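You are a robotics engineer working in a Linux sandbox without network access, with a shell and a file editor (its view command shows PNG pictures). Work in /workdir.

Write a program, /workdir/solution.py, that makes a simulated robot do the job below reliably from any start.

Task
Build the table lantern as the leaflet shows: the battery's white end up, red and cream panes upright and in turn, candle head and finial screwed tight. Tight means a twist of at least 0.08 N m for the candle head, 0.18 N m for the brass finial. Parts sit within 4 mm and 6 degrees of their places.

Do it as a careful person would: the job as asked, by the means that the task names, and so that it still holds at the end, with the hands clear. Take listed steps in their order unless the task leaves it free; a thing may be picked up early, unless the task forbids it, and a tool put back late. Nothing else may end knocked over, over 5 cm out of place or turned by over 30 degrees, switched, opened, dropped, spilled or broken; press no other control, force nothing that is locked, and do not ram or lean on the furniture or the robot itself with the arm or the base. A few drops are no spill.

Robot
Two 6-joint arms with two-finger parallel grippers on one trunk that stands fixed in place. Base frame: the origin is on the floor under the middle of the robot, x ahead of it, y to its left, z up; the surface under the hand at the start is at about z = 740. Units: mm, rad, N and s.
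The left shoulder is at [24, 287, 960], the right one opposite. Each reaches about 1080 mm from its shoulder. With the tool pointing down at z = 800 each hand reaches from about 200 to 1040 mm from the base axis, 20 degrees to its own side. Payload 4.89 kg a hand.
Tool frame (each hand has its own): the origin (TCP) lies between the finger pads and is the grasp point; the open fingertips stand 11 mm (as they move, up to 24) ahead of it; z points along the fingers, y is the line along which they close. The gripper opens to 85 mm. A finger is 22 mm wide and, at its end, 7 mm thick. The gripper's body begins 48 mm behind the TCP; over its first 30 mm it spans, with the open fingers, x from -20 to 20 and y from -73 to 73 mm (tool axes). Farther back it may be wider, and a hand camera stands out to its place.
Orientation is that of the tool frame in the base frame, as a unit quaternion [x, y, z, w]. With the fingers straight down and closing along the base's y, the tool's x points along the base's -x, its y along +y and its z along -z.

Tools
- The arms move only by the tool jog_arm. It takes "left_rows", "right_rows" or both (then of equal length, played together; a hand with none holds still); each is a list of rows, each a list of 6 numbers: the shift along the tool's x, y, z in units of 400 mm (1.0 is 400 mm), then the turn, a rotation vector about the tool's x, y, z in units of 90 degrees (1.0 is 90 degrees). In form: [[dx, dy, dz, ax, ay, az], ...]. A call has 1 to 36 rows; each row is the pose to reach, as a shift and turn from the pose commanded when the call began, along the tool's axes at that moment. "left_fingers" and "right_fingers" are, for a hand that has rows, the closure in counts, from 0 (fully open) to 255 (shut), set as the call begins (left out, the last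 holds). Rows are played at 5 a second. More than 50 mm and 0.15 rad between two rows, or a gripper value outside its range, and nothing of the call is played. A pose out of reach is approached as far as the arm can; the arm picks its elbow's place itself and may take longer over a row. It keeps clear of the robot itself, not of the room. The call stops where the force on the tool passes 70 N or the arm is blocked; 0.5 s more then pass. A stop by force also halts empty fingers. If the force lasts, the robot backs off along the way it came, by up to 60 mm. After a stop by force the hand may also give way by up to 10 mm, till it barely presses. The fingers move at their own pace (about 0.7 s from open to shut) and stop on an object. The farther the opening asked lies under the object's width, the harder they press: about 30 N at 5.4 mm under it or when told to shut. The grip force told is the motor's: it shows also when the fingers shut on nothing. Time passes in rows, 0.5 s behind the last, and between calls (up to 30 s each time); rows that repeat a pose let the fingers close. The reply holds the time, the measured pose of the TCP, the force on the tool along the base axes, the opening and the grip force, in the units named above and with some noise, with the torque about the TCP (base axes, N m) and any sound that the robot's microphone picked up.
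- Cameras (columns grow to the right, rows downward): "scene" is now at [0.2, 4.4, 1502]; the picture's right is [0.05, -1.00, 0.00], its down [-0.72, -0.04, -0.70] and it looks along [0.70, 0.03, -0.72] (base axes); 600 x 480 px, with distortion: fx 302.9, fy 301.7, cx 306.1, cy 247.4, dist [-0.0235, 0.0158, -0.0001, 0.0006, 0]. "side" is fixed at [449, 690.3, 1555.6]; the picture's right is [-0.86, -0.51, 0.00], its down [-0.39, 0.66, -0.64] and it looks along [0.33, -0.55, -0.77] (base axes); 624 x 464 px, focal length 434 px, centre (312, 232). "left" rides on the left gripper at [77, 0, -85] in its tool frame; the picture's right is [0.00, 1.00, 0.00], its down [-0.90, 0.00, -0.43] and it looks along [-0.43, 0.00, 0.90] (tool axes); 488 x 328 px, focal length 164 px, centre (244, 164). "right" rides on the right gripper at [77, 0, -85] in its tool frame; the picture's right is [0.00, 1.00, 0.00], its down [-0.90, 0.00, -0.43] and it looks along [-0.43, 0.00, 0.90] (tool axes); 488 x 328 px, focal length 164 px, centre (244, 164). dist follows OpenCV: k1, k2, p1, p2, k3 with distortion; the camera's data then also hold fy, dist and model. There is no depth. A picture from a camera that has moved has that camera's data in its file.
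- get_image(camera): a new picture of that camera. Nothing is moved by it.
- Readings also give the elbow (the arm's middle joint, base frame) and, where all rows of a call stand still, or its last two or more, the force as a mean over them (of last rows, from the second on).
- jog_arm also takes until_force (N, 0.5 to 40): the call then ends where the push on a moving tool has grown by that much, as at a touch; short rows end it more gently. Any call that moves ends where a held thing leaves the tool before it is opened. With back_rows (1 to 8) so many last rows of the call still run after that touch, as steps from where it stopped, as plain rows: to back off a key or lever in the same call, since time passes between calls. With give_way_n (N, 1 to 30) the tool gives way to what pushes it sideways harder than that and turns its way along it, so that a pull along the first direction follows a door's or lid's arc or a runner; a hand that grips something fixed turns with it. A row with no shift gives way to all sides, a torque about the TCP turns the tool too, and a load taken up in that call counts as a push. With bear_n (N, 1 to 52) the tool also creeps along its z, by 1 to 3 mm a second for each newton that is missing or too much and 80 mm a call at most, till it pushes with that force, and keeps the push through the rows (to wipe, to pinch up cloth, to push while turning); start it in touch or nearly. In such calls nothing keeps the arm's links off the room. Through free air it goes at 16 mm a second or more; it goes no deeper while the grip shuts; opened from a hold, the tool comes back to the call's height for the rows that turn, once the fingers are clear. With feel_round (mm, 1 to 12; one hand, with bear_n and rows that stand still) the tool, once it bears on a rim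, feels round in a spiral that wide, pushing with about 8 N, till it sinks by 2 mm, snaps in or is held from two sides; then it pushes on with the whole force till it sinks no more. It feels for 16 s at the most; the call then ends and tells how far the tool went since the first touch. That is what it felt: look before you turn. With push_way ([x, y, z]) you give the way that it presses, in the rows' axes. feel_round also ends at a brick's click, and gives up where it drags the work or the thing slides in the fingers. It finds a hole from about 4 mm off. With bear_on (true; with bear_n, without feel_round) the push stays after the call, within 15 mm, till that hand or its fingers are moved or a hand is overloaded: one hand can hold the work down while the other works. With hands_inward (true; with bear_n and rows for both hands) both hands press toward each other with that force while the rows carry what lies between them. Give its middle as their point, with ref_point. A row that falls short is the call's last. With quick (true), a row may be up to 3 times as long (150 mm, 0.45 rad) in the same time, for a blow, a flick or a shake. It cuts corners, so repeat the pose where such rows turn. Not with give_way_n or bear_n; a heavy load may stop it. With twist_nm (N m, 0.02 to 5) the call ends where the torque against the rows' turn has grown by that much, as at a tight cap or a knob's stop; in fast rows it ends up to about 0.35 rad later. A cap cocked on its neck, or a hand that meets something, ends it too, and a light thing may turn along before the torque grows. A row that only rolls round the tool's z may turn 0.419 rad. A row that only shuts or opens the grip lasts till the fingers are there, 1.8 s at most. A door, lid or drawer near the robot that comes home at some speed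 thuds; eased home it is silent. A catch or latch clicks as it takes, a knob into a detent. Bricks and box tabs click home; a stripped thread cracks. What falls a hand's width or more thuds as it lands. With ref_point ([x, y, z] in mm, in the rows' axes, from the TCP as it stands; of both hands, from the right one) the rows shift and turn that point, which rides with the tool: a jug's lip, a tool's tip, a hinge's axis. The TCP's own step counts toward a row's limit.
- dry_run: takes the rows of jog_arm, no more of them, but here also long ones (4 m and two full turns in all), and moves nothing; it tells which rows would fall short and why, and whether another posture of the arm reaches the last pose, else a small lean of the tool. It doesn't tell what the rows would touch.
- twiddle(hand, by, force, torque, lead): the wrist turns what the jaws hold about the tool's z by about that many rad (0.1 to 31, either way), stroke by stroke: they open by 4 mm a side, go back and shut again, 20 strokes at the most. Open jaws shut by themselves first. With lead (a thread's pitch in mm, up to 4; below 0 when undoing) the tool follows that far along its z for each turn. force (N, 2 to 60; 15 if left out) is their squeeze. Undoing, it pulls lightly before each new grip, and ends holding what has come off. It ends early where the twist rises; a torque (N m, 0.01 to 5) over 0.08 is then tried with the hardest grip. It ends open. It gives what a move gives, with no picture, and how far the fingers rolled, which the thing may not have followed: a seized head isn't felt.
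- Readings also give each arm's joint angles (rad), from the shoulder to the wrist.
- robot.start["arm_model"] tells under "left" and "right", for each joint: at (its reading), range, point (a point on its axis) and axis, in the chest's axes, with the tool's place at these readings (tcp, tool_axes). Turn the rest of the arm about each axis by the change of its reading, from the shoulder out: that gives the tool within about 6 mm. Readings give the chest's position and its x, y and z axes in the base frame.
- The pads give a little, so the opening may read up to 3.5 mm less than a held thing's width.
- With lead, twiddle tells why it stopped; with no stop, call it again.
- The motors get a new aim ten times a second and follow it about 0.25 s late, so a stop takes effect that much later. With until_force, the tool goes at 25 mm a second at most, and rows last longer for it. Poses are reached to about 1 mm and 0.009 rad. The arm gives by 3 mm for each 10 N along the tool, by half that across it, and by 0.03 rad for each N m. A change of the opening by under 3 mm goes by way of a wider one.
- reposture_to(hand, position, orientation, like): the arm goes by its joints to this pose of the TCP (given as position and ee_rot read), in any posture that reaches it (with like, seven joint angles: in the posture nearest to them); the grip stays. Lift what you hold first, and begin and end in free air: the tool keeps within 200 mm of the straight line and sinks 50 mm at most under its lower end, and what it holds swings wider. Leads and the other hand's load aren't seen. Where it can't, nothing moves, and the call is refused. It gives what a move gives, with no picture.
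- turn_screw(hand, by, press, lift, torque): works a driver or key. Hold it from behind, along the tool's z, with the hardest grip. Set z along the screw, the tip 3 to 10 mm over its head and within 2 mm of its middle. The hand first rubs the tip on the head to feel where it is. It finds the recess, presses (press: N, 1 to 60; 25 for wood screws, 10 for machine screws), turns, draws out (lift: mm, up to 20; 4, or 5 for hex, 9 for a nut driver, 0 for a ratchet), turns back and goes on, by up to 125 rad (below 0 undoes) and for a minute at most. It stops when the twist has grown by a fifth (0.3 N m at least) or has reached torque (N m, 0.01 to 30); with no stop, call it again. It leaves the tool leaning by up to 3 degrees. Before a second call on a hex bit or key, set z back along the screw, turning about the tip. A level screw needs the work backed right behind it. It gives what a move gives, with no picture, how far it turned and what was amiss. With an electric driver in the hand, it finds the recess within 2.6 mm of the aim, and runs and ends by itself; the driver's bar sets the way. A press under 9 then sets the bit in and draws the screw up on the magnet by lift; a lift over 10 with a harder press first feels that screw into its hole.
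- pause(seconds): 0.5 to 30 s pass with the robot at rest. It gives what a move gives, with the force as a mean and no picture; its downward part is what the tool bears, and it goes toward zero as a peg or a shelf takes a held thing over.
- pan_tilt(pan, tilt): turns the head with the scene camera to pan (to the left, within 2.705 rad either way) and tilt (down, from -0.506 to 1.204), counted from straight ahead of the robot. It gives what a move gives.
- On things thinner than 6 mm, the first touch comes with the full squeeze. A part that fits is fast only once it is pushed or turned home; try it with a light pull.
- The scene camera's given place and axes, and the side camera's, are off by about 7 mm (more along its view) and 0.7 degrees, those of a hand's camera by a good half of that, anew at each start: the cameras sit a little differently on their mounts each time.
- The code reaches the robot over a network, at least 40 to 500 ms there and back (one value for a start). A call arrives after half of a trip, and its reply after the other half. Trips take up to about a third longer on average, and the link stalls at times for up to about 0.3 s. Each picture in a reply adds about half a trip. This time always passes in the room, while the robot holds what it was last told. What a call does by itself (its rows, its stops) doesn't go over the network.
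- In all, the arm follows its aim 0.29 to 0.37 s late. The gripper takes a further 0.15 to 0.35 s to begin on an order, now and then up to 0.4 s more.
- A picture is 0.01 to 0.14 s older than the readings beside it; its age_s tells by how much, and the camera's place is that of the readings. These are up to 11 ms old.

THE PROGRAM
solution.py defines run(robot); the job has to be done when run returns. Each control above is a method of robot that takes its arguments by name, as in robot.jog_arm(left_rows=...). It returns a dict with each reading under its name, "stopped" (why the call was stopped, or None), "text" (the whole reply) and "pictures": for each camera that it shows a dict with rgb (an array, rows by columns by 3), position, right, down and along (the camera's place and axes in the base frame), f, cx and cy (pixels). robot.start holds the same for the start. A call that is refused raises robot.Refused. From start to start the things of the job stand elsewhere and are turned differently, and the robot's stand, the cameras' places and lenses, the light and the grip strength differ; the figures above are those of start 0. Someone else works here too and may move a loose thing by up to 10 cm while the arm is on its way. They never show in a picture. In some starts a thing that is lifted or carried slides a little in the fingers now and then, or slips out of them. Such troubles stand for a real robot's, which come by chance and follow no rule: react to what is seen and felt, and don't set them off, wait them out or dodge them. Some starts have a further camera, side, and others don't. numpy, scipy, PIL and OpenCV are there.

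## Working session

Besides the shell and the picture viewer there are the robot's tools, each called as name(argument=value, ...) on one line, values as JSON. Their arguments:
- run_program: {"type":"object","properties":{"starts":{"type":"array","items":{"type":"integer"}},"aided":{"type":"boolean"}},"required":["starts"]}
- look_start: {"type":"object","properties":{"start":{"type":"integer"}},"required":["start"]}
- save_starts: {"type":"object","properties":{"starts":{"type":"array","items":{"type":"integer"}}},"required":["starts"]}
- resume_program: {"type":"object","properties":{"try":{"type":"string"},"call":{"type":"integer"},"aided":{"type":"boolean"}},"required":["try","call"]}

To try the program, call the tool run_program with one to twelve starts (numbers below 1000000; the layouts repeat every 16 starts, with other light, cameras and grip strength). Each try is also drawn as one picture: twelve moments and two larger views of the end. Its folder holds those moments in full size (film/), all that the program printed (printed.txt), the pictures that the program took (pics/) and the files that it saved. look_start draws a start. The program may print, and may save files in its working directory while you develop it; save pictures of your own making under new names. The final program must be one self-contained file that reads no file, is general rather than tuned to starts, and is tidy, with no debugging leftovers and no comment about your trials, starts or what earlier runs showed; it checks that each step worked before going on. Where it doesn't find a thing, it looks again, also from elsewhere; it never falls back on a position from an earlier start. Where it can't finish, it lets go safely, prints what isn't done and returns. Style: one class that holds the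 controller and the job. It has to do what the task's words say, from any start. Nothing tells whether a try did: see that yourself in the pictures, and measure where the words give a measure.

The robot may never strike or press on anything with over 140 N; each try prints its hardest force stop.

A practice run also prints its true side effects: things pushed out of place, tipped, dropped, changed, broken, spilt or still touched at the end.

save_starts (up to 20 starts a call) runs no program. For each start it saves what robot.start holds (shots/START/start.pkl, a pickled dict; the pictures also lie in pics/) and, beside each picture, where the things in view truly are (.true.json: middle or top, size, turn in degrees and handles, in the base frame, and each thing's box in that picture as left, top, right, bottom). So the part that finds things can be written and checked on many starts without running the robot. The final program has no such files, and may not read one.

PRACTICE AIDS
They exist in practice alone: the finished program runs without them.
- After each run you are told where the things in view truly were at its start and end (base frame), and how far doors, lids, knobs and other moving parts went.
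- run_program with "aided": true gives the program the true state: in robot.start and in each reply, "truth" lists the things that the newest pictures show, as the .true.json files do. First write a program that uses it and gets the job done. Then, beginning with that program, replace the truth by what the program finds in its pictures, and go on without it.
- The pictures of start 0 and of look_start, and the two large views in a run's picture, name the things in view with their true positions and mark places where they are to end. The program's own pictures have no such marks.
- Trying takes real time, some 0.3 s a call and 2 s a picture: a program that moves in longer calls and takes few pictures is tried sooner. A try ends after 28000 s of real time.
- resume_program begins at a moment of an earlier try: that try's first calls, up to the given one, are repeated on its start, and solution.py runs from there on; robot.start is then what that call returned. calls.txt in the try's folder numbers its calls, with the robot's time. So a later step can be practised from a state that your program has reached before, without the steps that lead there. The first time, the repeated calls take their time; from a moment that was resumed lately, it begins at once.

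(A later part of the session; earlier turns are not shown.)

```bash
cd /workdir; sed -n 790,1141p src/c_controller.py
```

```text
        return np.mean((on_grid(self.table, behind) > 0) & ~np.any(covered, axis=0))

    def measure_held(self, view):
        """Measures the upright part in the fingers: it may have slid down in them, or swung."""
        held, solids = self.held, self.obstacles()
        shape, pose = MODELS[held.part.kind], view.tool @ held.pose
        if not standing(pose):
            return
        slides = np.arange(-2.25, 36, 0.75)
        scores = [height_support(shape, shift(z=-slide) @ pose, view, solids) + 0.12 * (abs(slide) < 2)
                  for slide in slides]
        slide = slides[np.argmax(scores)] * (max(scores) > 0.5)
        pinch, yaw = held.grasp.pinch, 0.4 * bool(shape.period)
        still = freedom(0.25, 0.25, 0.5, 0.12, 0.08, yaw, axes=view.tool)
        swung = freedom(1.5, 0.3, 1.5, 0.3, 3, yaw, axes=view.tool)
        clear = held.grasp.width > 5 and (shape.radius > 50 or self.backdrop(view.tool) > 0.8)
        fits = [fit_pose(shape, shift(z=-slide) @ pose, [view], spread, solids, pinch, spread is swung)
                for spread in ((still, swung) if clear else (still,))]
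        fit = fits[int(np.argmax([fit.support - 0.08 * k for k, fit in enumerate(fits)]))]
        change = inverse(view.tool) @ fit.pose  # dev
        self.note("  in hand", slide, round(max(scores), 2), np.array([one.support for one in fits]), "pinch", carry(change, pinch) - carry(held.first, pinch), "foot", change[:3, 3] - held.first[:3, 3], np.degrees(rotvec_of(change @ inverse(held.first))))  # dev
        if fit.support > 0.4:
            held.pose = inverse(view.tool) @ fit.pose
            self.set_pose(held.part, fit.pose)

    def slid(self):
        """How far the held part has slid in the fingers."""
        held = self.held
        return (carry(held.pose, held.grasp.pinch) - carry(held.first, held.grasp.pinch))[2]

    # ------------------------------------------------------------ setting down

    def like_poses(self, kind, pose):
        return [pose @ turn("z", yaw) for yaw in np.arange(0, 360, MODELS[kind].period or 15)]

    def best_goal(self, goals, rise):
        """Of the goals, the one that suits the hand as it holds the part."""
        held, solids = self.held, self.obstacles()
        hand, self.held = held.hand, None
        costs = [min(self.comfort(hand, tool, held.grasp.opening, solids, rise), 500)
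                 - min(posture(hand, tool).spare, 0) + abs(wrap(yaw_of(tool) - yaw_of(self.aim[hand]))) / 60
                 for tool in np.array(goals) @ inverse(held.pose)]
        self.held = held
        return goals[int(np.argmin(costs))]

    def release(self):
        """Opens the jaws and lifts them clear of the part."""
        held, self.held = self.held, None
        self.set_jaws(held.hand, held.grasp.opening)
        self.rise(held.hand, self.headroom(held.part, held.grasp) + 6)

    def touch_down(self, goals):
        """Lowers the held part until it rests on the table at one of the goals, and gives that."""
        held, goal = self.held, self.best_goal(goals, 20)
        self.travel(held.hand, shift(z=30) @ goal @ inverse(held.pose))
        self.measure_held(self.look(held.hand))
        tool = goal @ inverse(held.pose)
        if not self.feel(held.hand, shift(z=5) @ tool, 4, 3):
            self.lower(held.hand, 40, 3, step=1.2)
        self.note("  put down", P(held.part.pose), self.readings[held.hand + "_wrist_force"])  # dev
        self.set_pose(held.part, resting(MODELS[held.part.kind], held.part.pose))
        return goal

    def put_down(self, goals):
        part = self.held.part
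        self.touch_down(goals)
        rest = part.pose
        self.release()
        self.set_pose(part, rest)

    def put_aside(self):
        if self.held:
            self.put_down(self.free_places(self.held.part, self.held.hand))

    def regrip(self):
        """Rests the held pane on the table between loosened jaws, which undoes a slide or a swing."""
        held, hand = self.held, self.held.hand
        self.touch_down(self.free_places(held.part, hand))
        rest, self.held = held.part.pose, None
        self.set_jaws(hand, held.width + 5)
        self.feel(hand, upright(*rest[:3, 3], yaw_of(rest)) @ held.grasp.tool, 6, 3)
        self.set_jaws(hand, 0)
        held.pose = held.first = inverse(held.grasp.tool)
        self.held = held
        self.rise(hand, 15, step=8)
        view = self.look(hand)
        fit = fit_pose(MODELS["pane"], held.part.pose, [view], freedom(4, 0.2, axes=held.part.pose))
        self.note("  regripped", fit, (inverse(held.part.pose) @ fit.pose)[:3, 3])  # dev
        held.pose = inverse(view.tool) @ fit.pose

    def step_aside(self):
        """Takes the held part beside the base, to where the camera sees both of them well."""
        hand, solids = self.held.hand, self.obstacles()
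        places = [self.reachable(hand, shift(*offset) @ self.aim[hand])
                  for radius in (130, 180) for offset in ring(12, radius, 20)]
        places = [pose for pose in places if self.room(hand, pose, self.opening(hand), solids) > 15]

        def merit(pose):
            beside = carry(inverse(pose), self.parts["base"].pose[:3, 3])
            return self.backdrop(pose) + abs(beside[1]) / 600

        if places:
            self.travel(hand, max(places, key=merit))
            self.take_stock(hand)

    def take_stock(self, hand, spread=2.0):
        """Measures the base and the held part. Tells whether the base is in sight and at its place."""
        view, base = self.look(hand), self.parts["base"]
        before = base.pose[:3, 3]
        shown = self.track(base, view, spread)
        self.measure_held(view)
        return shown and np.linalg.norm(base.pose[:3, 3] - before) < 10

    def set_in(self, seat):
        """Lowers the held part on its seat, trying round about if it meets a rim; gives the seat."""
        base, held = self.parts["base"], self.held
        hand, kind, rule = held.hand, held.part.kind, SEATS[held.part.kind]
        rise, gap = rule.entry - seat[2, 3], EDGE_GRIP_GAP * (held.grasp.width != GRIPS[kind].width)
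        goals = self.like_poses(kind, base.pose @ seat @ shift(z=gap))
        seat = inverse(base.pose) @ self.best_goal(goals, rise + 12 - gap) @ shift(z=-gap)

        def tool_over(x, y, height):
            return base.pose @ seat @ shift(x, y, height) @ inverse(held.pose)

        def height_left():
            return held.part.pose[2, 3] - TABLE - seat[2, 3]

        for attempt, (x, y) in enumerate(PROBES):
            force = rule.force * (1 + attempt / 12)
            if (x, y) == (0, 0):
                if attempt and held.grasp.width < 5:
                    self.regrip()
                elif attempt:
                    self.step_aside()
                for _ in range(3):
                    self.travel(hand, tool_over(0, 0, rise + 32))
                    if self.take_stock(hand):
                        break
            touched = self.feel(hand, tool_over(x, y, rise + 2), 4, 4)
            if not touched:
                self.settle(hand, tool_over(x, y, rise + 2), held.pose[:3, 3])
                first = (inverse(base.pose @ seat) @ held.part.pose)[:3, 3]  # dev
                touched = rise > 20 and self.lower(hand, 9, force, step=1.3)
            if not touched:
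                touched = self.lower(hand, height_left() - (gap or -8), force, step=2.5 if rise < 30 else 4)
            self.take_stock(hand, 1)
            self.note("DOWN", kind, attempt, touched, locals().get("first"), (inverse(base.pose @ seat) @ held.part.pose)[:3, 3])  # dev
            if height_left() < rule.short and (touched or kind == "pane"):
                return seat
            self.rise(hand, max(rise - height_left(), 0) + 8, step=8)
        raise RuntimeError(f"the {kind} does not go into its place")

    def screw(self):
        """Turns the held part until it is tight, and lets it go."""
        held, slid, self.held = self.held, self.slid(), None
        hand, rule = held.hand, SEATS[held.part.kind]
        if slid > 2:
            self.set_jaws(hand, held.grasp.width + 10)
            self.lower(hand, slid, 4)
        for _ in range(5):
            reply = self.call("twiddle", hand=hand, by=25, force=15, torque=rule.twist, lead=rule.lead)
            self.aim[hand], tight = self.tool(hand), "torque asked for" in reply["text"]
            self.note("  twiddle", self.aim[hand][:3, 3] - self.parts["base"].pose[:3, 3])  # dev
            if tight:
                break
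        self.set_jaws(hand, held.grasp.opening)
        self.rise(hand, self.headroom(held.part, held.grasp) + 6)
        if not tight:
            raise RuntimeError(f"the {held.part.kind} does not get tight")

    def seat_of(self, part, seat):
        """The like pose of the seat that the part is in, or None if it isn't there."""
        shape, base = MODELS[part.kind], self.parts["base"]
        poses = self.like_poses(part.kind, seat) if shape.period else [seat]
        points = shape.skin if shape.period else sheet([0], (0, shape.height))
        return next((pose for pose in poses if np.abs(carry(base.pose @ pose, points)
                                                      - carry(part.pose, points)).max() < 3.5), None)

    def install(self, part, seat):
        """Takes a part to its seat on the base, and checks that it sits there."""
        base, rule = self.parts["base"], SEATS[part.kind]
        if self.held or rule.twist or self.seat_of(part, seat) is None:
            if not self.held:
                self.take(part, self.like_poses(part.kind, base.pose @ seat), rule.entry - seat[2, 3] + 12)
            hand, seat = self.held.hand, self.set_in(seat)
            if rule.twist:
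                self.screw()
            else:
                self.release()
            part.pose, view = base.pose @ seat, self.look(hand)
            part.frame = base
            self.track(base, view, 5 if rule.twist else 2)
            part.frame = None
            fit = fit_pose(MODELS[part.kind], part.pose, [view], freedom(0.7, 0.7, 1, 0.3, 0.3, 1),
                           self.obstacles(part))
            self.note("SEATED", part.kind, fit, fit.pose[:3, 3] - part.pose[:3, 3])  # dev
            if fit.support < (0.5 if rule.twist else 0.68):
                raise RuntimeError(f"the {part.kind} is not seen in its place")
        part.frame, part.pose = base, base.pose @ self.seat_of(part, seat)

    def square_up(self):
        """Measures the roof against the base, and turns it back if tightening has twisted the posts."""
        base, roof = self.parts["base"], self.parts["roof"]
        seat = inverse(base.pose) @ roof.pose
        for attempt in range(3):
            views = self.circle(base.pose[:3, 3], TABLE + 290, 110)
            lower, upper = (fit_pose(MODELS[part.kind], part.pose, views, freedom(2, 2, yaw=2.5),
                                     [planes for other in self.parts.values() if other is not part
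                                      for planes in carried_planes(MODELS[other.kind], other.pose)])
                            for part in (base, roof))
            self.set_pose(base, lower.pose)
            error = inverse(base.pose @ seat) @ upper.pose
            self.note("SQUARE", lower, upper, P(error))  # dev
            turned, shifted = abs(yaw_of(error)), np.hypot(*error[:2, 3])
            if max(turned, shifted) < 2.5 or attempt == 2 and turned < 6 and shifted < 4:
                return
            twisted = Record(kind="roof", pose=upper.pose)
            grasp = self.plan_grasp(roof, [upper.pose], [roof.pose], 5)
            self.travel(grasp.hand, shift(z=70) @ upper.pose @ grasp.tool)
            self.pinch(twisted, grasp)
            self.feel(grasp.hand, roof.pose @ grasp.tool, 12, 1)
            self.set_jaws(grasp.hand, grasp.opening)
            self.rise(grasp.hand, 70)
        raise RuntimeError("the roof does not sit square above the base")

    # ------------------------------------------------------------ the site

    def move(self, part, place):
        """Stands a part at another place on the table."""
        goals = self.like_poses(part.kind, place)
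        if not self.held:
            self.take(part, goals, 20)
        hand = self.held.hand
        self.put_down(goals)
        self.sight(part, self.look(hand), 3)

    def make_site(self):
        """Clears a place that both arms reach well, and stands the base there."""
        base = self.parts["base"]
        needs = {"battery": 125, "candle head": 132, "chimney": 140, "finial": 158, "roof": 210}
        loose = [self.parts[kind] for kind in needs]
        left, right = (away(SHOULDERS[hand]) for hand in HANDS)
        cost = (1.5 * np.maximum(left - 750, 0) + 0.8 * np.maximum(right - 775, 0)
                + 0.02 * away(base.pose[:3, 3]) + 22 * (away(base.pose[:3, 3]) > 4))
        for part in loose:
            cost += (away(part.pose[:3, 3]) < needs[part.kind]) * (70 if part.kind == "roof" else 25)
        cost += 5 * np.maximum(108 - self.free_table(base, *loose), 0)
        cost += 5 * np.maximum(200 - away(self.parts["crown"].pose[:3, 3]), 0)
        site = GRID.reshape(-1, 3)[cost.argmin()]
        self.note("site", site, cost.min(), on_grid(left, site), on_grid(right, site))  # dev
        for part in loose:
            if np.linalg.norm(part.pose[:2, 3] - site[:2]) < needs[part.kind]:
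                room = self.free_table(part) - MODELS[part.kind].radius
                cost = (away(part.pose[:3, 3]) + 8 * np.maximum(45 - room, 0) + 50 * np.maximum(10 - room, 0)
                        + 20 * np.maximum(needs[part.kind] + 20 - away(site), 0)
                        + 5 * np.maximum(np.minimum(left, right) - 800, 0))
                place = upright(*GRID.reshape(-1, 3)[cost.argmin()], yaw_of(part.pose))
                self.note("park", part.kind, place[:3, 3], cost.min())  # dev
                self.persist(self.move, part, place)
        if np.linalg.norm(base.pose[:2, 3] - site[:2]) > 4:
            toward = site - SHOULDERS["right"]
            self.persist(self.move, base, upright(*site, np.degrees(np.arctan2(toward[1], toward[0]))))

    # ------------------------------------------------------------ mishaps

    def persist(self, step, part, place):
        """Does a step with a part. After a mishap it takes stock and begins the step anew."""
        for attempt in range(ATTEMPTS):
            try:
                if attempt:
                    self.recover(part, [self.parts["base"].pose @ place] if step == self.install else [])
                return step(part, place)
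            except RuntimeError as mishap:
                print(f"{mishap}; looking again")
                self.mark(f"mishap {self.calls}")  # dev
        raise RuntimeError(f"the {part.kind} could not be handled")

    def withdraw(self):
        """Opens the empty jaws that are down at the work, and lifts them clear."""
        for hand in HANDS:
            if not self.loaded(hand) and self.opening(hand) < 80:
                self.set_jaws(hand, self.opening(hand) + 14)
            if self.aim[hand][2, 3] < SAFE_HEIGHT + 100:
                height = max(SAFE_HEIGHT - self.aim[hand][2, 3], 40)
                self.glide(hand, self.reachable(hand, shift(z=height) @ self.aim[hand]), step=15)

    def recover(self, part, seats):
        """Finds out where a part is after a mishap. One that is still held is put down first."""
        if self.held and standing(part.pose) and part.kind != "pane":
            self.put_aside()
        self.withdraw()
        if part.frame:
            self.relocate(part.frame)
        elif not self.held:
            self.search(part, seats)

    # ------------------------------------------------------------ the whole job

    def prepare(self):
        for hand in HANDS:
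            self.rise(hand, max(1120 - self.aim[hand][2, 3], 0), step=40)
        self.survey()
        for kind in ("base", "leaflet", "post rack", "pane rack", "crown", "roof", "block"):
            self.add(kind)
        rough = [hand for hand in HANDS if not self.calibrate_camera(hand)]
        for kind in ("chimney", "candle head", "finial", "battery"):
            self.add(kind)
        self.mark("found")  # dev
        self.make_site()
        for hand in rough:
            self.calibrate_camera(hand)

    def build(self):
        """Sets the parts in, in the leaflet's order."""
        for kind, height in (("battery", 32.5), ("candle head", 54.3), ("chimney", 26)):
            self.persist(self.install, self.parts[kind], shift(z=height))
        for number, seat in enumerate(POST_SEATS):
            self.persist(self.install, self.parts[f"post {number}"], seat)
        for pane, seat in zip(self.sort_panes(), PANE_SEATS[::2] + PANE_SEATS[1::2]):
            self.persist(self.install, pane, seat)
        for kind, height in (("crown", 142), ("roof", 160), ("finial", 206)):
            self.persist(self.install, self.parts[kind], shift(z=height))
        self.square_up()

    def let_go(self):
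        """Lowers what is still held until it meets something, and leaves it there."""
        if self.held:
            self.lower(self.held.hand, self.held.part.pose[2, 3] - TABLE + 80, 3)
            self.release()

    def finish(self):
        """Puts down whatever is still held, and takes both hands clear."""
        parking = [functools.partial(self.park, hand) for hand in HANDS]
        for step in (self.put_aside, self.let_go, self.withdraw, *parking):
            try:
                step()
            except (RuntimeError, self.robot.Refused) as trouble:
                print(f"While taking the hands clear, {trouble}.")

    def work(self):
        try:
            self.prepare()
            self.build()
            print("The lantern is built.")
        except (RuntimeError, LookupError, self.robot.Refused) as trouble:
            self.note("TROUBLE", traceback.format_exc())  # dev
            fitted = [part.kind for part in self.parts.values() if part.frame and part.frame.kind == "base"]
            missing = [f"{count - fitted.count(kind)} x {kind}" for kind, count in CONTENTS.items()
                       if fitted.count(kind) < count]
            print(f"Not finished: {trouble}. Not set in: {', '.join(missing) or 'nothing'}.")
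        finally:
            self.finish()
```

```bash
cd /workdir; cat src/a_geometry.py
```

```text
"""Builds the table lantern in the leaflet's order, by sight and by touch.

Every part has a small 3D model. Parts are found by their colours, measured by fitting the model's
edges to the hand cameras' pictures, and measured again in the fingers before they are set in.
Lengths are in mm, angles in degrees, and poses are 4x4 matrices in the robot's base frame.
"""
import functools
import itertools
from types import SimpleNamespace as Record

import cv2
import numpy as np
from scipy import ndimage
from scipy.spatial import ConvexHull
from scipy.spatial.transform import Rotation

TABLE = 740.0
TABLE_SIZE = np.array([690.0, 1277.0])
HANDS = ("left", "right")
UP = np.array([0.0, 0.0, 1.0])


# ---------------------------------------------------------------- poses

def shift(x=0.0, y=0.0, z=0.0):
    pose = np.eye(4)
    pose[:3, 3] = x, y, z
    return pose


def twist(offset, rotvec):
    pose = shift(*offset)
    pose[:3, :3] = Rotation.from_rotvec(rotvec).as_matrix()
    return pose


def turn(axis, degrees):
    return twist((0, 0, 0), np.eye(3)["xyz".index(axis)] * np.radians(degrees))


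def upright(x, y, z, yaw=0.0):
    return shift(x, y, z) @ turn("z", yaw)


def inverse(pose):
    return np.linalg.inv(pose)


def carry(pose, points):
    return np.asarray(points, float) @ pose[:3, :3].T + pose[:3, 3]


def rotvec_of(pose):
    return Rotation.from_matrix(pose[:3, :3]).as_rotvec()


def yaw_of(pose):
    return np.degrees(np.arctan2(-pose[0, 1], pose[1, 1]))


def lean_of(pose):
    return np.degrees(np.arccos(np.clip(pose[2, 2], -1, 1)))


def standing(pose):
    return lean_of(pose) < 25


def wrap(degrees, period=360.0):
    return (degrees + period / 2) % period - period / 2


def unit(vectors):
    return vectors / np.maximum(np.linalg.norm(vectors, axis=-1, keepdims=True), 1e-9)


def ramp(values, low, high):
    return np.clip((values - low) / (high - low), 0, 1)


def nudged(pose, step, pivot):
    """The pose shifted by step[:3] and turned about a pivot by the rotation vector step[3:]."""
    return twist(pivot + step[:3], step[3:]) @ shift(*-pivot) @ pose


def downward(yaw=0.0, tilt=0.0):
    """Tool axes with the fingers down, tilted away from the side that the camera is on."""
    return turn("z", yaw) @ turn("y", 180 - tilt)


# ---------------------------------------------------------------- models

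def ring(sides, radius, z):
    angles = np.arange(sides) * 2 * np.pi / sides
    return np.c_[radius * np.cos(angles), radius * np.sin(angles), np.full(sides, float(z))]


def lathe(sides, *profile):
    """The rings of a convex solid round the z axis, from (radius, z) pairs."""
    return np.array([ring(sides, radius, z) for radius, z in profile])


def prism(outline, *heights):
    return np.array([[(x, y, z) for x, y in outline] for z in heights], float)


def box(length, width, bottom, top):
    x, y = length / 2, width / 2
    return prism([(x, y), (-x, y), (-x, -y), (x, -y)], bottom, top)


def mirrored(half):
    """An outline from its half on the side of positive y."""
    return list(half) + [(x, -y) for x, y in reversed(half) if y > 0]


def planes_of(points):
    return np.unique(ConvexHull(np.reshape(points, (-1, 3))).equations.round(4), axis=0)


def surface_points(solid, step):
    """Points all over a convex body's surface."""
    corners = solid.reshape(-1, 3)
    points = []
    for a, b, c in corners[ConvexHull(corners).simplices]:
        count = int(max(np.linalg.norm(b - a), np.linalg.norm(c - a), np.linalg.norm(c - b)) / step) + 1
        points += [a + (b - a) * i / count + (c - a) * j / count
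                   for i in range(count + 1) for j in range(count + 1 - i)]
    points = np.array(points)
    return points[np.unique((points / step * 1.5).round(), axis=0, return_index=True)[1]]


def edges_of(rings):
    """The edges of a solid as (start, end, normal of one face, normal of the other)."""
    along = np.roll(rings, -1, axis=1)
    faces = unit(np.cross(along[:-1] - rings[:-1], rings[1:] - rings[:-1]))
    caps = np.broadcast_to(unit(np.cross(rings[0], along[0]).sum(axis=0)), rings[:1].shape)
    stack = np.concatenate([-caps, faces, caps])
    rims = np.stack([rings, along, stack[:-1], stack[1:]], axis=2)
    rails = np.stack([rings[:-1], rings[1:], faces, np.roll(faces, 1, axis=1)], axis=2)
    return np.concatenate([rims.reshape(-1, 4, 3), rails.reshape(-1, 4, 3)])


def outline_edges(loop):
    up = np.broadcast_to(UP, loop.shape)
    return np.stack([loop, np.roll(loop, -1, axis=0), up, up], axis=1)


def model(bodies=(), marks=(), fill=(), hollow=(), steps=(6, 6), period=0, colours=()):
    """A part's model.

    bodies are convex and show their edges, fill is convex and shows none, hollow bodies give
    edges alone, and marks are outlines on top faces. Level and upright edges are sampled at the
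    two steps. The part looks the same after a turn by period (0: after any turn). Each entry of
    colours names a material, points that show it, and a weight (below 0: they don't show it).
    """
    samples = []
    edges = [edges_of(body) for body in [*bodies, *hollow]] + [outline_edges(m) for m in marks]
    for start, end, one, other in np.concatenate(edges):
        count = max(1, int(np.linalg.norm(end - start) / steps[int(start[2] != end[2])]))
        samples += [(start + (end - start) * (k + 0.5) / count, unit(end - start), one, other)
                    for k in range(count)]
    points, tangents, one, other = np.array(samples).transpose(1, 0, 2)
    solids = [solid.reshape(-1, 3) for solid in [*bodies, *fill]]
    corners = np.concatenate(solids)
    return Record(points=points, tangents=tangents, one=one, other=other, period=period,
                  colours=list(colours), solids=solids, planes=[planes_of(s) for s in solids],
                  skin=np.concatenate([surface_points(solid, 12) for solid in solids]),
                  height=corners[:, 2].max(), radius=np.hypot(*corners[:, :2].T).max())


def carried_planes(shape, pose):
    back = inverse(pose)
    return [planes @ back for planes in shape.planes]


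def middle_of(shape, pose):
    return carry(pose, (0, 0, shape.height / 2))


def flipped(shape, pose):
    """The pose with the part's two ends swapped."""
    return pose @ shift(z=shape.height) @ turn("x", 180)


def resting(shape, pose):
    """The pose, tipped and lowered so that the part rests on the table on a face that can bear it."""
    corners, centre = np.concatenate(shape.solids), shape.skin.mean(axis=0)
    faces = planes_of(corners)
    feet = centre - faces[:, :3] * (faces[:, :3] @ centre + faces[:, 3])[:, None]
    normals = faces[distances(feet, [faces])[0] < 0.05, :3] @ pose[:3, :3].T
    tip = np.cross(normals[normals[:, 2].argmin()], -UP)
    pose = nudged(pose, np.r_[0, 0, 0, unit(tip) * np.arcsin(np.linalg.norm(tip))], middle_of(shape, pose))
    return shift(z=TABLE - carry(pose, corners)[:, 2].min()) @ pose


def lying(shape, pose):
    """The pose of the part when it is laid on its side."""
    across = unit(np.cross(UP, pose[:3, 2])) if abs(pose[2, 2]) < 0.9 else pose[:3, 0]
    step = np.r_[0, 0, 0, across * np.radians(90 - lean_of(pose))]
    return resting(shape, nudged(pose, step, middle_of(shape, pose)))


def assembly(frame, members):
    """One model of a frame and the parts in it, which are given as (model, pose in the frame)."""
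    members = [(frame, np.eye(4)), *members]
    whole = Record(**vars(frame))
    for field in ("points", "skin"):
        setattr(whole, field, np.concatenate([carry(pose, getattr(shape, field))
                                              for shape, pose in members]))
    for field in ("tangents", "one", "other"):
        setattr(whole, field, np.concatenate([getattr(shape, field) @ pose[:3, :3].T
                                              for shape, pose in members]))
    whole.planes = [planes for shape, pose in members for planes in carried_planes(shape, pose)]
    top = max((index for index, (shape, _) in enumerate(members) if shape.radius > 50), default=0)
    whole.colours = [(colour, carry(pose, probes), weight / (len(members) - 1 if index > top else 1))
                     for index, (shape, pose) in enumerate(members) if index >= top
                     for colour, probes, weight in shape.colours]
    whole.height = whole.skin[:, 2].max()
    return whole


def disc(radii, z, sides=6):
    return np.concatenate([ring(sides, radius, z) for radius in radii])


def post_model(side=14.45, thick=12.7, lip=3.6, slot=5.0, depth=5.8, height=142.2, **facts):
    """A post is the corner of a hexagonal wall, with a groove for a pane at either end."""
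    apex, along, inward = np.array([9.1, 0]), np.array([-0.5, 0.866]), np.array([-0.866, -0.5])
    end, outer, floor, back, inner, heel = (
        tuple(apex + along * (side - deep) + inward * across) for deep, across in
        ((0, 0), (0, lip), (depth, lip), (depth, lip + slot), (0, lip + slot), (0, thick)))
    wing = [tuple(apex), end, outer, floor]
    pieces = [wing, [(x, -y) for x, y in wing], mirrored([tuple(apex), floor, back]),
              mirrored([back, inner, heel])]
    outline = mirrored([tuple(apex), end, outer, floor, back, inner, heel])
    return model(fill=[prism(piece, 0, height) for piece in pieces],
                 hollow=[prism(outline, 0, height)], period=360, **facts)


SOCKET = prism(mirrored([(81.0, 0), (73.3, 13.9), (60.6, 6.7)]), 24)[0]
POST_RACK = [upright(x, y, 6, 180) for x in (-27, 27) for y in (-70, 0, 70)]
PANE_RACK = [upright(0, y, 6) for y in (87.5, 52.5, 17.5, -17.5, -52.5, -87.5)]
POST_SEATS = [turn("z", 60 * k) @ shift(70.4, 0, 10) for k in range(6)]
PANE_SEATS = [turn("z", 30 + 60 * k) @ shift(63, 0, 26) @ turn("z", 90) for k in range(6)]
FLAME = lathe(8, (2, 40), (4.6, 49), (0.5, 64))
LEAFLET_LEAN = turn("y", 28)

MODELS = {
    "base": model(
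        [lathe(6, (95, 2.7), (95, 24)), lathe(24, (12.5, 30), (12.5, 64.7))],
        [carry(turn("z", 60 * k), SOCKET) for k in range(6)] + [ring(16, 7.9, 64.7)],
        [lathe(16, (21.5, 24), (21.5, 28), (19, 30)), lathe(6, (80, 0), (80, 3))], period=60,
        colours=[("wood", disc((45, 86), 24), 1), ("brass", disc((16,), 30), 0.6),
                 ("wood", carry(turn("z", 30), disc((100,), 12)), -0.6)]),
    "crown": model(
        [lathe(6, (92, 0), (92, 18)), lathe(6, (13.5, 18), (13.5, 61))],
        fill=[lathe(8, (3.5, 61), (3.5, 78))], period=60,
        colours=[("wood", disc((18, 45, 65, 84), 18), 1), ("brass", disc((16,), 30), -1),
                 ("wood", carry(turn("z", 30), disc((98,), 10)), -0.6)]),
    "roof": model(
        [lathe(6, (102, 3.5), (102, 6)), lathe(6, (26.4, 33), (26.4, 46))], [ring(6, 14.6, 46)],
        [lathe(6, (90, 0), (99, 6), (60, 15)), lathe(6, (60, 15), (26, 33))], period=60,
        colours=[("green", carry(turn("z", 15), disc((50, 80), 12, 12)), 1),
                 ("green", carry(turn("z", 30), disc((104,), 0)), -0.6)]),
    "battery": model(
        [lathe(16, (7, 0), (7, 34)), lathe(16, (7, 34), (7, 48))], steps=(3, 4),
        colours=[("blue", np.array([(0, 0, 8), (0, 0, 16), (0, 0, 24)]), 1),
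                 ("blue", disc((28,), 16), -1)]),
    "candle head": model(
        [lathe(24, (17, 0), (17, 40))], fill=[FLAME],
        colours=[("white", disc((11,), 40), 1), ("white", disc((34,), 30, 10), -1),
                 ("paper", disc((34,), 30, 10), -1)]),
    "chimney": model(
        [lathe(24, (26.5, 0), (26.5, 99.5))], [ring(24, 23, 99.5)],
        colours=[("frost", np.concatenate([disc((14,), z) for z in (15, 50, 85)]), 1),
                 ("frost", disc((70,), 50, 10), -1)]),
    "finial": model(
        [lathe(24, (18, 0), (18, 3), (13, 7)), lathe(24, (13, 7), (13, 20), (5, 26))],
        fill=[lathe(8, (5, 26), (6.5, 29), (1, 35))],
        colours=[("brass", disc((0, 9), 12), 1), ("brass", disc((34,), 8, 10), -1),
                 ("wood", disc((34,), 8, 10), -1), ("pine", disc((34,), 8, 10), -0.5)]),
    "post": post_model(steps=(1.8, 12),
                       colours=[("wood", np.array([(0, 0, z) for z in range(35, 140, 20)]), 1)]),
    "pane": model(
        [box(60, 4, 0, 125)], steps=(1.3, 8), period=180,
        colours=[("yellow", np.array([(x, 0, 124) for x in (-20, 0, 20)]), 1),
                 ("red", np.array([(x, 0, z) for x in (-20, 20) for z in (40, 100)]), 0.5)]),
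    "post rack": model(
        [box(98.5, 200.4, 0, 30.5)], [carry(seat, ring(16, 14.7, 24.5)) for seat in POST_RACK],
        steps=(8, 12), period=180,
        colours=[("pine", box(80, 70, 30, 30)[0], 0.5), ("pine", box(86, 186, 30, 30)[0], 0.5)]),
    "pane rack": model(
        [box(79.6, 214.2, 0, 28.4)], [carry(seat, box(63, 5.6, 22.4, 22.4)[0]) for seat in PANE_RACK],
        steps=(8, 12), period=180,
        colours=[("pine", np.array([(x, y, 26) for x in (-35, 35)
                                    for y in range(-100, 101, 40)]), 1),
                 ("pine", box(60, 250, 10, 10)[0], -0.5)]),
    "block": model(
        [box(52.5, 52.5, 0, 25)], period=90,
        colours=[("pine", box(34, 34, 25, 25)[0], 1), ("pine", disc((55,), 10, 10), -1)]),
    "leaflet": model(
        [carry(LEAFLET_LEAN, box(2, 420, 0, 300))], steps=(15, 15), period=360,
        colours=[("paper", carry(LEAFLET_LEAN, [(0, y, z) for y in range(-200, 201, 50)
                                                for z in (12, 95, 185, 285)]), 1),
                 ("paper", np.array([(-22, y, 0) for y in range(-200, 201, 50)]), -0.6),
                 ("paper", carry(LEAFLET_LEAN, [(0, y, z) for y in (-232, 232)
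                                                for z in (10, 40, 70)]), -0.5)]),
}


def rod(materials, radius, bottom, top):
    """Points inside a round piece, which show one of the materials, and points round it."""
    heights = np.linspace(bottom + 3, top - 3, 5)
    outside = [ring(5, radius + 9, z) for z in heights[::2]]
    outside += [ring(4, radius / 2, z) for z in (bottom - 8, top + 8)]
    return [(materials, np.concatenate([ring(3, radius / 2, z) for z in heights]), 1),
            (materials, np.concatenate(outside), -1)]


def sheet(xs, zs):
    return np.array([(x, 0, z) for x in xs for z in zs], float)


# How the parts that can topple look from any side, as (materials, points, weight).
LOOKS = {
    "battery": rod(("blue",), 7, 0, 34) + [(("white", "paper", "frost"), disc((3,), 42, 3), 0.3)],
    "candle head": rod(("white", "paper"), 17, 0, 40) + [(("amber",), sheet([0], (46, 50, 54)), 0.7)],
    "chimney": rod(("frost", "paper", "white"), 26.5, 0, 99.5),
    "finial": rod(("brass",), 14, 0, 30),
    "post": rod(("wood",), 9, 0, 142),
    "red pane": [(("painted",), sheet((-25, 0, 25), (4, 27, 50, 75, 98, 121)), 1),
                 (("painted",), sheet((-37, 37), (10, 45, 80, 115)), -0.6),
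                 (("painted",), sheet((-20, 0, 20), (-7, 132)), -0.4)],
    "cream pane": [(("leaf", "green"), sheet((-6, 6), (62, 74, 86, 98)), 0.6),
                   (("trim",), sheet((-26, -9, 9, 26), (2.5, 122.5)), 0.6),
                   (("leaf",), sheet((-26, 26), (20, 50, 80, 105)), -0.3),
                   (("trim",), sheet((-40, 40), (2.5, 122.5)), -0.2)],
}
# Models of loose parts, whose edges count alike whichever way they run.
LOOSE_MODELS = {
    **MODELS,
    "candle head": model([lathe(24, (17, 0), (17, 40)), FLAME], steps=(5, 3)),
    "post": post_model(steps=(4, 6)),
    "pane": model([prism(box(60, 4, 0, 0)[0, :, :2], 0, 5.5, 119.5, 125)], steps=(4, 3), period=180),
}


# ---------------------------------------------------------------- arms and hands

SHOULDERS = {"left": np.array([60.0, 420.0, 960.0]), "right": np.array([60.0, -420.0, 960.0])}
PARKED = {"left": shift(430, 540, 1120) @ downward(), "right": shift(430, -540, 1120) @ downward()}
CAMERA_MOUNT = shift(76.6, 0, -84.7) @ turn("y", -25.51) @ turn("z", 90)


def fingertips(opening):
    """How far the fingertips stand ahead of the tool's origin."""
    return np.sqrt(57.15 ** 2 - (opening / 2 - 5.6) ** 2) - 32.6


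def hand_solids(opening):
    """Convex bodies that cover the gripper, in the tool's frame."""
    inner, tip = opening / 2, fingertips(opening)
    knuckle = -70 - 25 * (opening / 85) ** 2
    finger = [(11.5, [(inner, tip), (inner + 7, tip), (inner + 13, tip - 7), (inner + 13, tip - 38),
                      (inner, tip - 38)]),
              (14, [(inner, tip - 37), (inner + 14, tip - 37), (inner + 33, tip - 46),
                    (70, knuckle), (30, -95), (inner, tip - 50)]),
              (19.5, [(inner + 1, tip - 46), (inner + 12, tip - 42), (22, -90), (6, -85)])]
    solids = [np.array([(x, side * y, z) for x in (-half, half) for y, z in outline])
              for half, outline in finger for side in (-1, 1)]
    return solids + [box(40, 76, -100, -48), lathe(12, (39, -280), (39, -95)),
                     carry(shift(-45), box(26, 38, -124, -80)),
                     carry(shift(68), box(62, 32, -122, -80))]


def hidden(points, eye, planes, grow):
    """Which points a convex body, grown by a margin, hides from the eye."""
    start = points @ planes[:, :3].T + planes[:, 3] - grow
    rate = (eye - points) @ planes[:, :3].T
    crossing = -start / np.where(np.abs(rate) < 1e-9, 1e-9, rate)
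    enters = np.where(rate < 0, crossing, 0).max(axis=1)
    leaves = np.where(rate >= 0, crossing, 1).min(axis=1)
    return np.maximum(enters, 0) < np.minimum(leaves, 1)


@functools.lru_cache(maxsize=None)
def hand_skin(opening):
    """Points on the gripper, and the room that each of them stands for."""
    solids = hand_solids(opening)
    steps = [4] * 2 + [7] * 5 + [14] * (len(solids) - 7)
    skins = [surface_points(solid, step) for solid, step in zip(solids, steps)]
    return np.concatenate(skins), np.repeat(np.array(steps) / 2 - 2, [len(skin) for skin in skins])


def posture(hand, pose):
    """For a pose of the tool: the arm's spare reach and the wrist's roll, bend and joints."""
    side = 1 if hand == "left" else -1
    wrist = carry(pose, (0, 0, -242)) - SHOULDERS[hand]
    heading = np.arctan2(wrist[1], wrist[0]) + side * np.arcsin(min(134 / np.hypot(*wrist[:2]), 1))
    across = np.array([-np.sin(heading), np.cos(heading), 0.0])
    link = unit(np.cross(pose[:3, 2], across))
    joints = np.array([wrist, wrist - 100 * link, wrist - 100 * link + side * 134 * across])
    return Record(spare=797 - np.linalg.norm(joints[2]), heading=np.degrees(heading),
                  roll=np.degrees(np.arctan2(-link @ pose[:3, 1], -link @ pose[:3, 0])),
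                  bend=np.degrees(np.arcsin(np.clip(side * across @ pose[:3, 2], -1, 1))),
                  joints=joints + SHOULDERS[hand])


def attainable(hand, pose):
    """Whether the arm reaches the pose with its wrist neither rolled nor bent too far."""
    stance = posture(hand, pose)
    return stance.spare >= 0 and abs(stance.roll) < 168 and stance.bend < 51


def within_reach(hand, pose):
    """The pose, drawn in toward the shoulder as far as the arm needs."""
    inward = unit((SHOULDERS[hand] - pose[:3, 3]) * (1, 1, 0))
    for _ in range(3):
        pose = shift(*inward * max(0.0, 2 - posture(hand, pose).spare)) @ pose
    return pose


def straight_way(hand, start, goal, step):
    """Poses from start to goal, eased at both ends, turning the way that the wrist allows."""
    first, last = posture(hand, start), posture(hand, goal)
    spin = wrap(yaw_of(goal) - yaw_of(start))
    spin += 360 * round((last.roll + last.heading - first.roll - first.heading - spin) / 360)
    rest = rotvec_of(inverse(turn("z", spin) @ start) @ goal)
    offset = goal[:3, 3] - start[:3, 3]
    rows = max(np.linalg.norm(offset) / step, (np.radians(abs(spin)) + np.linalg.norm(rest)) / 0.14)
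    count = int(rows) + (3 if rows > 1 else 1)
    paces = np.minimum(np.minimum(np.arange(count), np.arange(count)[::-1]) + 1, 3)
    paces = paces if count > 4 else np.ones(count)
    return [nudged(start, np.r_[offset * t, 0, 0, np.radians(spin) * t], start[:3, 3])
            @ twist((0, 0, 0), rest * t) for t in np.cumsum(paces) / paces.sum()]


def distances(points, solids):
    """How far at least each point (columns) is outside each convex solid (rows)."""
    if not solids:
        return np.full((1, len(points)), np.inf)
    planes = np.concatenate(solids)
    firsts = np.cumsum([0] + [len(solid) for solid in solids[:-1]])
    return np.maximum.reduceat(planes[:, :3] @ points.T + planes[:, 3:], firsts)


def clearance(points, room, solids):
    """The least distance from points, less the room round each, to convex solids."""
    if not solids:
        return np.inf
    room, some = np.broadcast_to(room, len(points)), np.r_[0:len(points):len(points) // 200 + 1, -3:0]
    rough = (distances(points[some], solids) - room[some]).min(axis=1)
    near = [solid for solid, gap in zip(solids, rough) if gap < rough.min() + 25]
    return (distances(points, near) - room).min()


def buried(shape, pose, solids):
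    """The share of a part's surface that would be well inside the solids at this pose."""
    return np.mean(distances(carry(pose, shape.skin), solids).min(axis=0) < -3)
```

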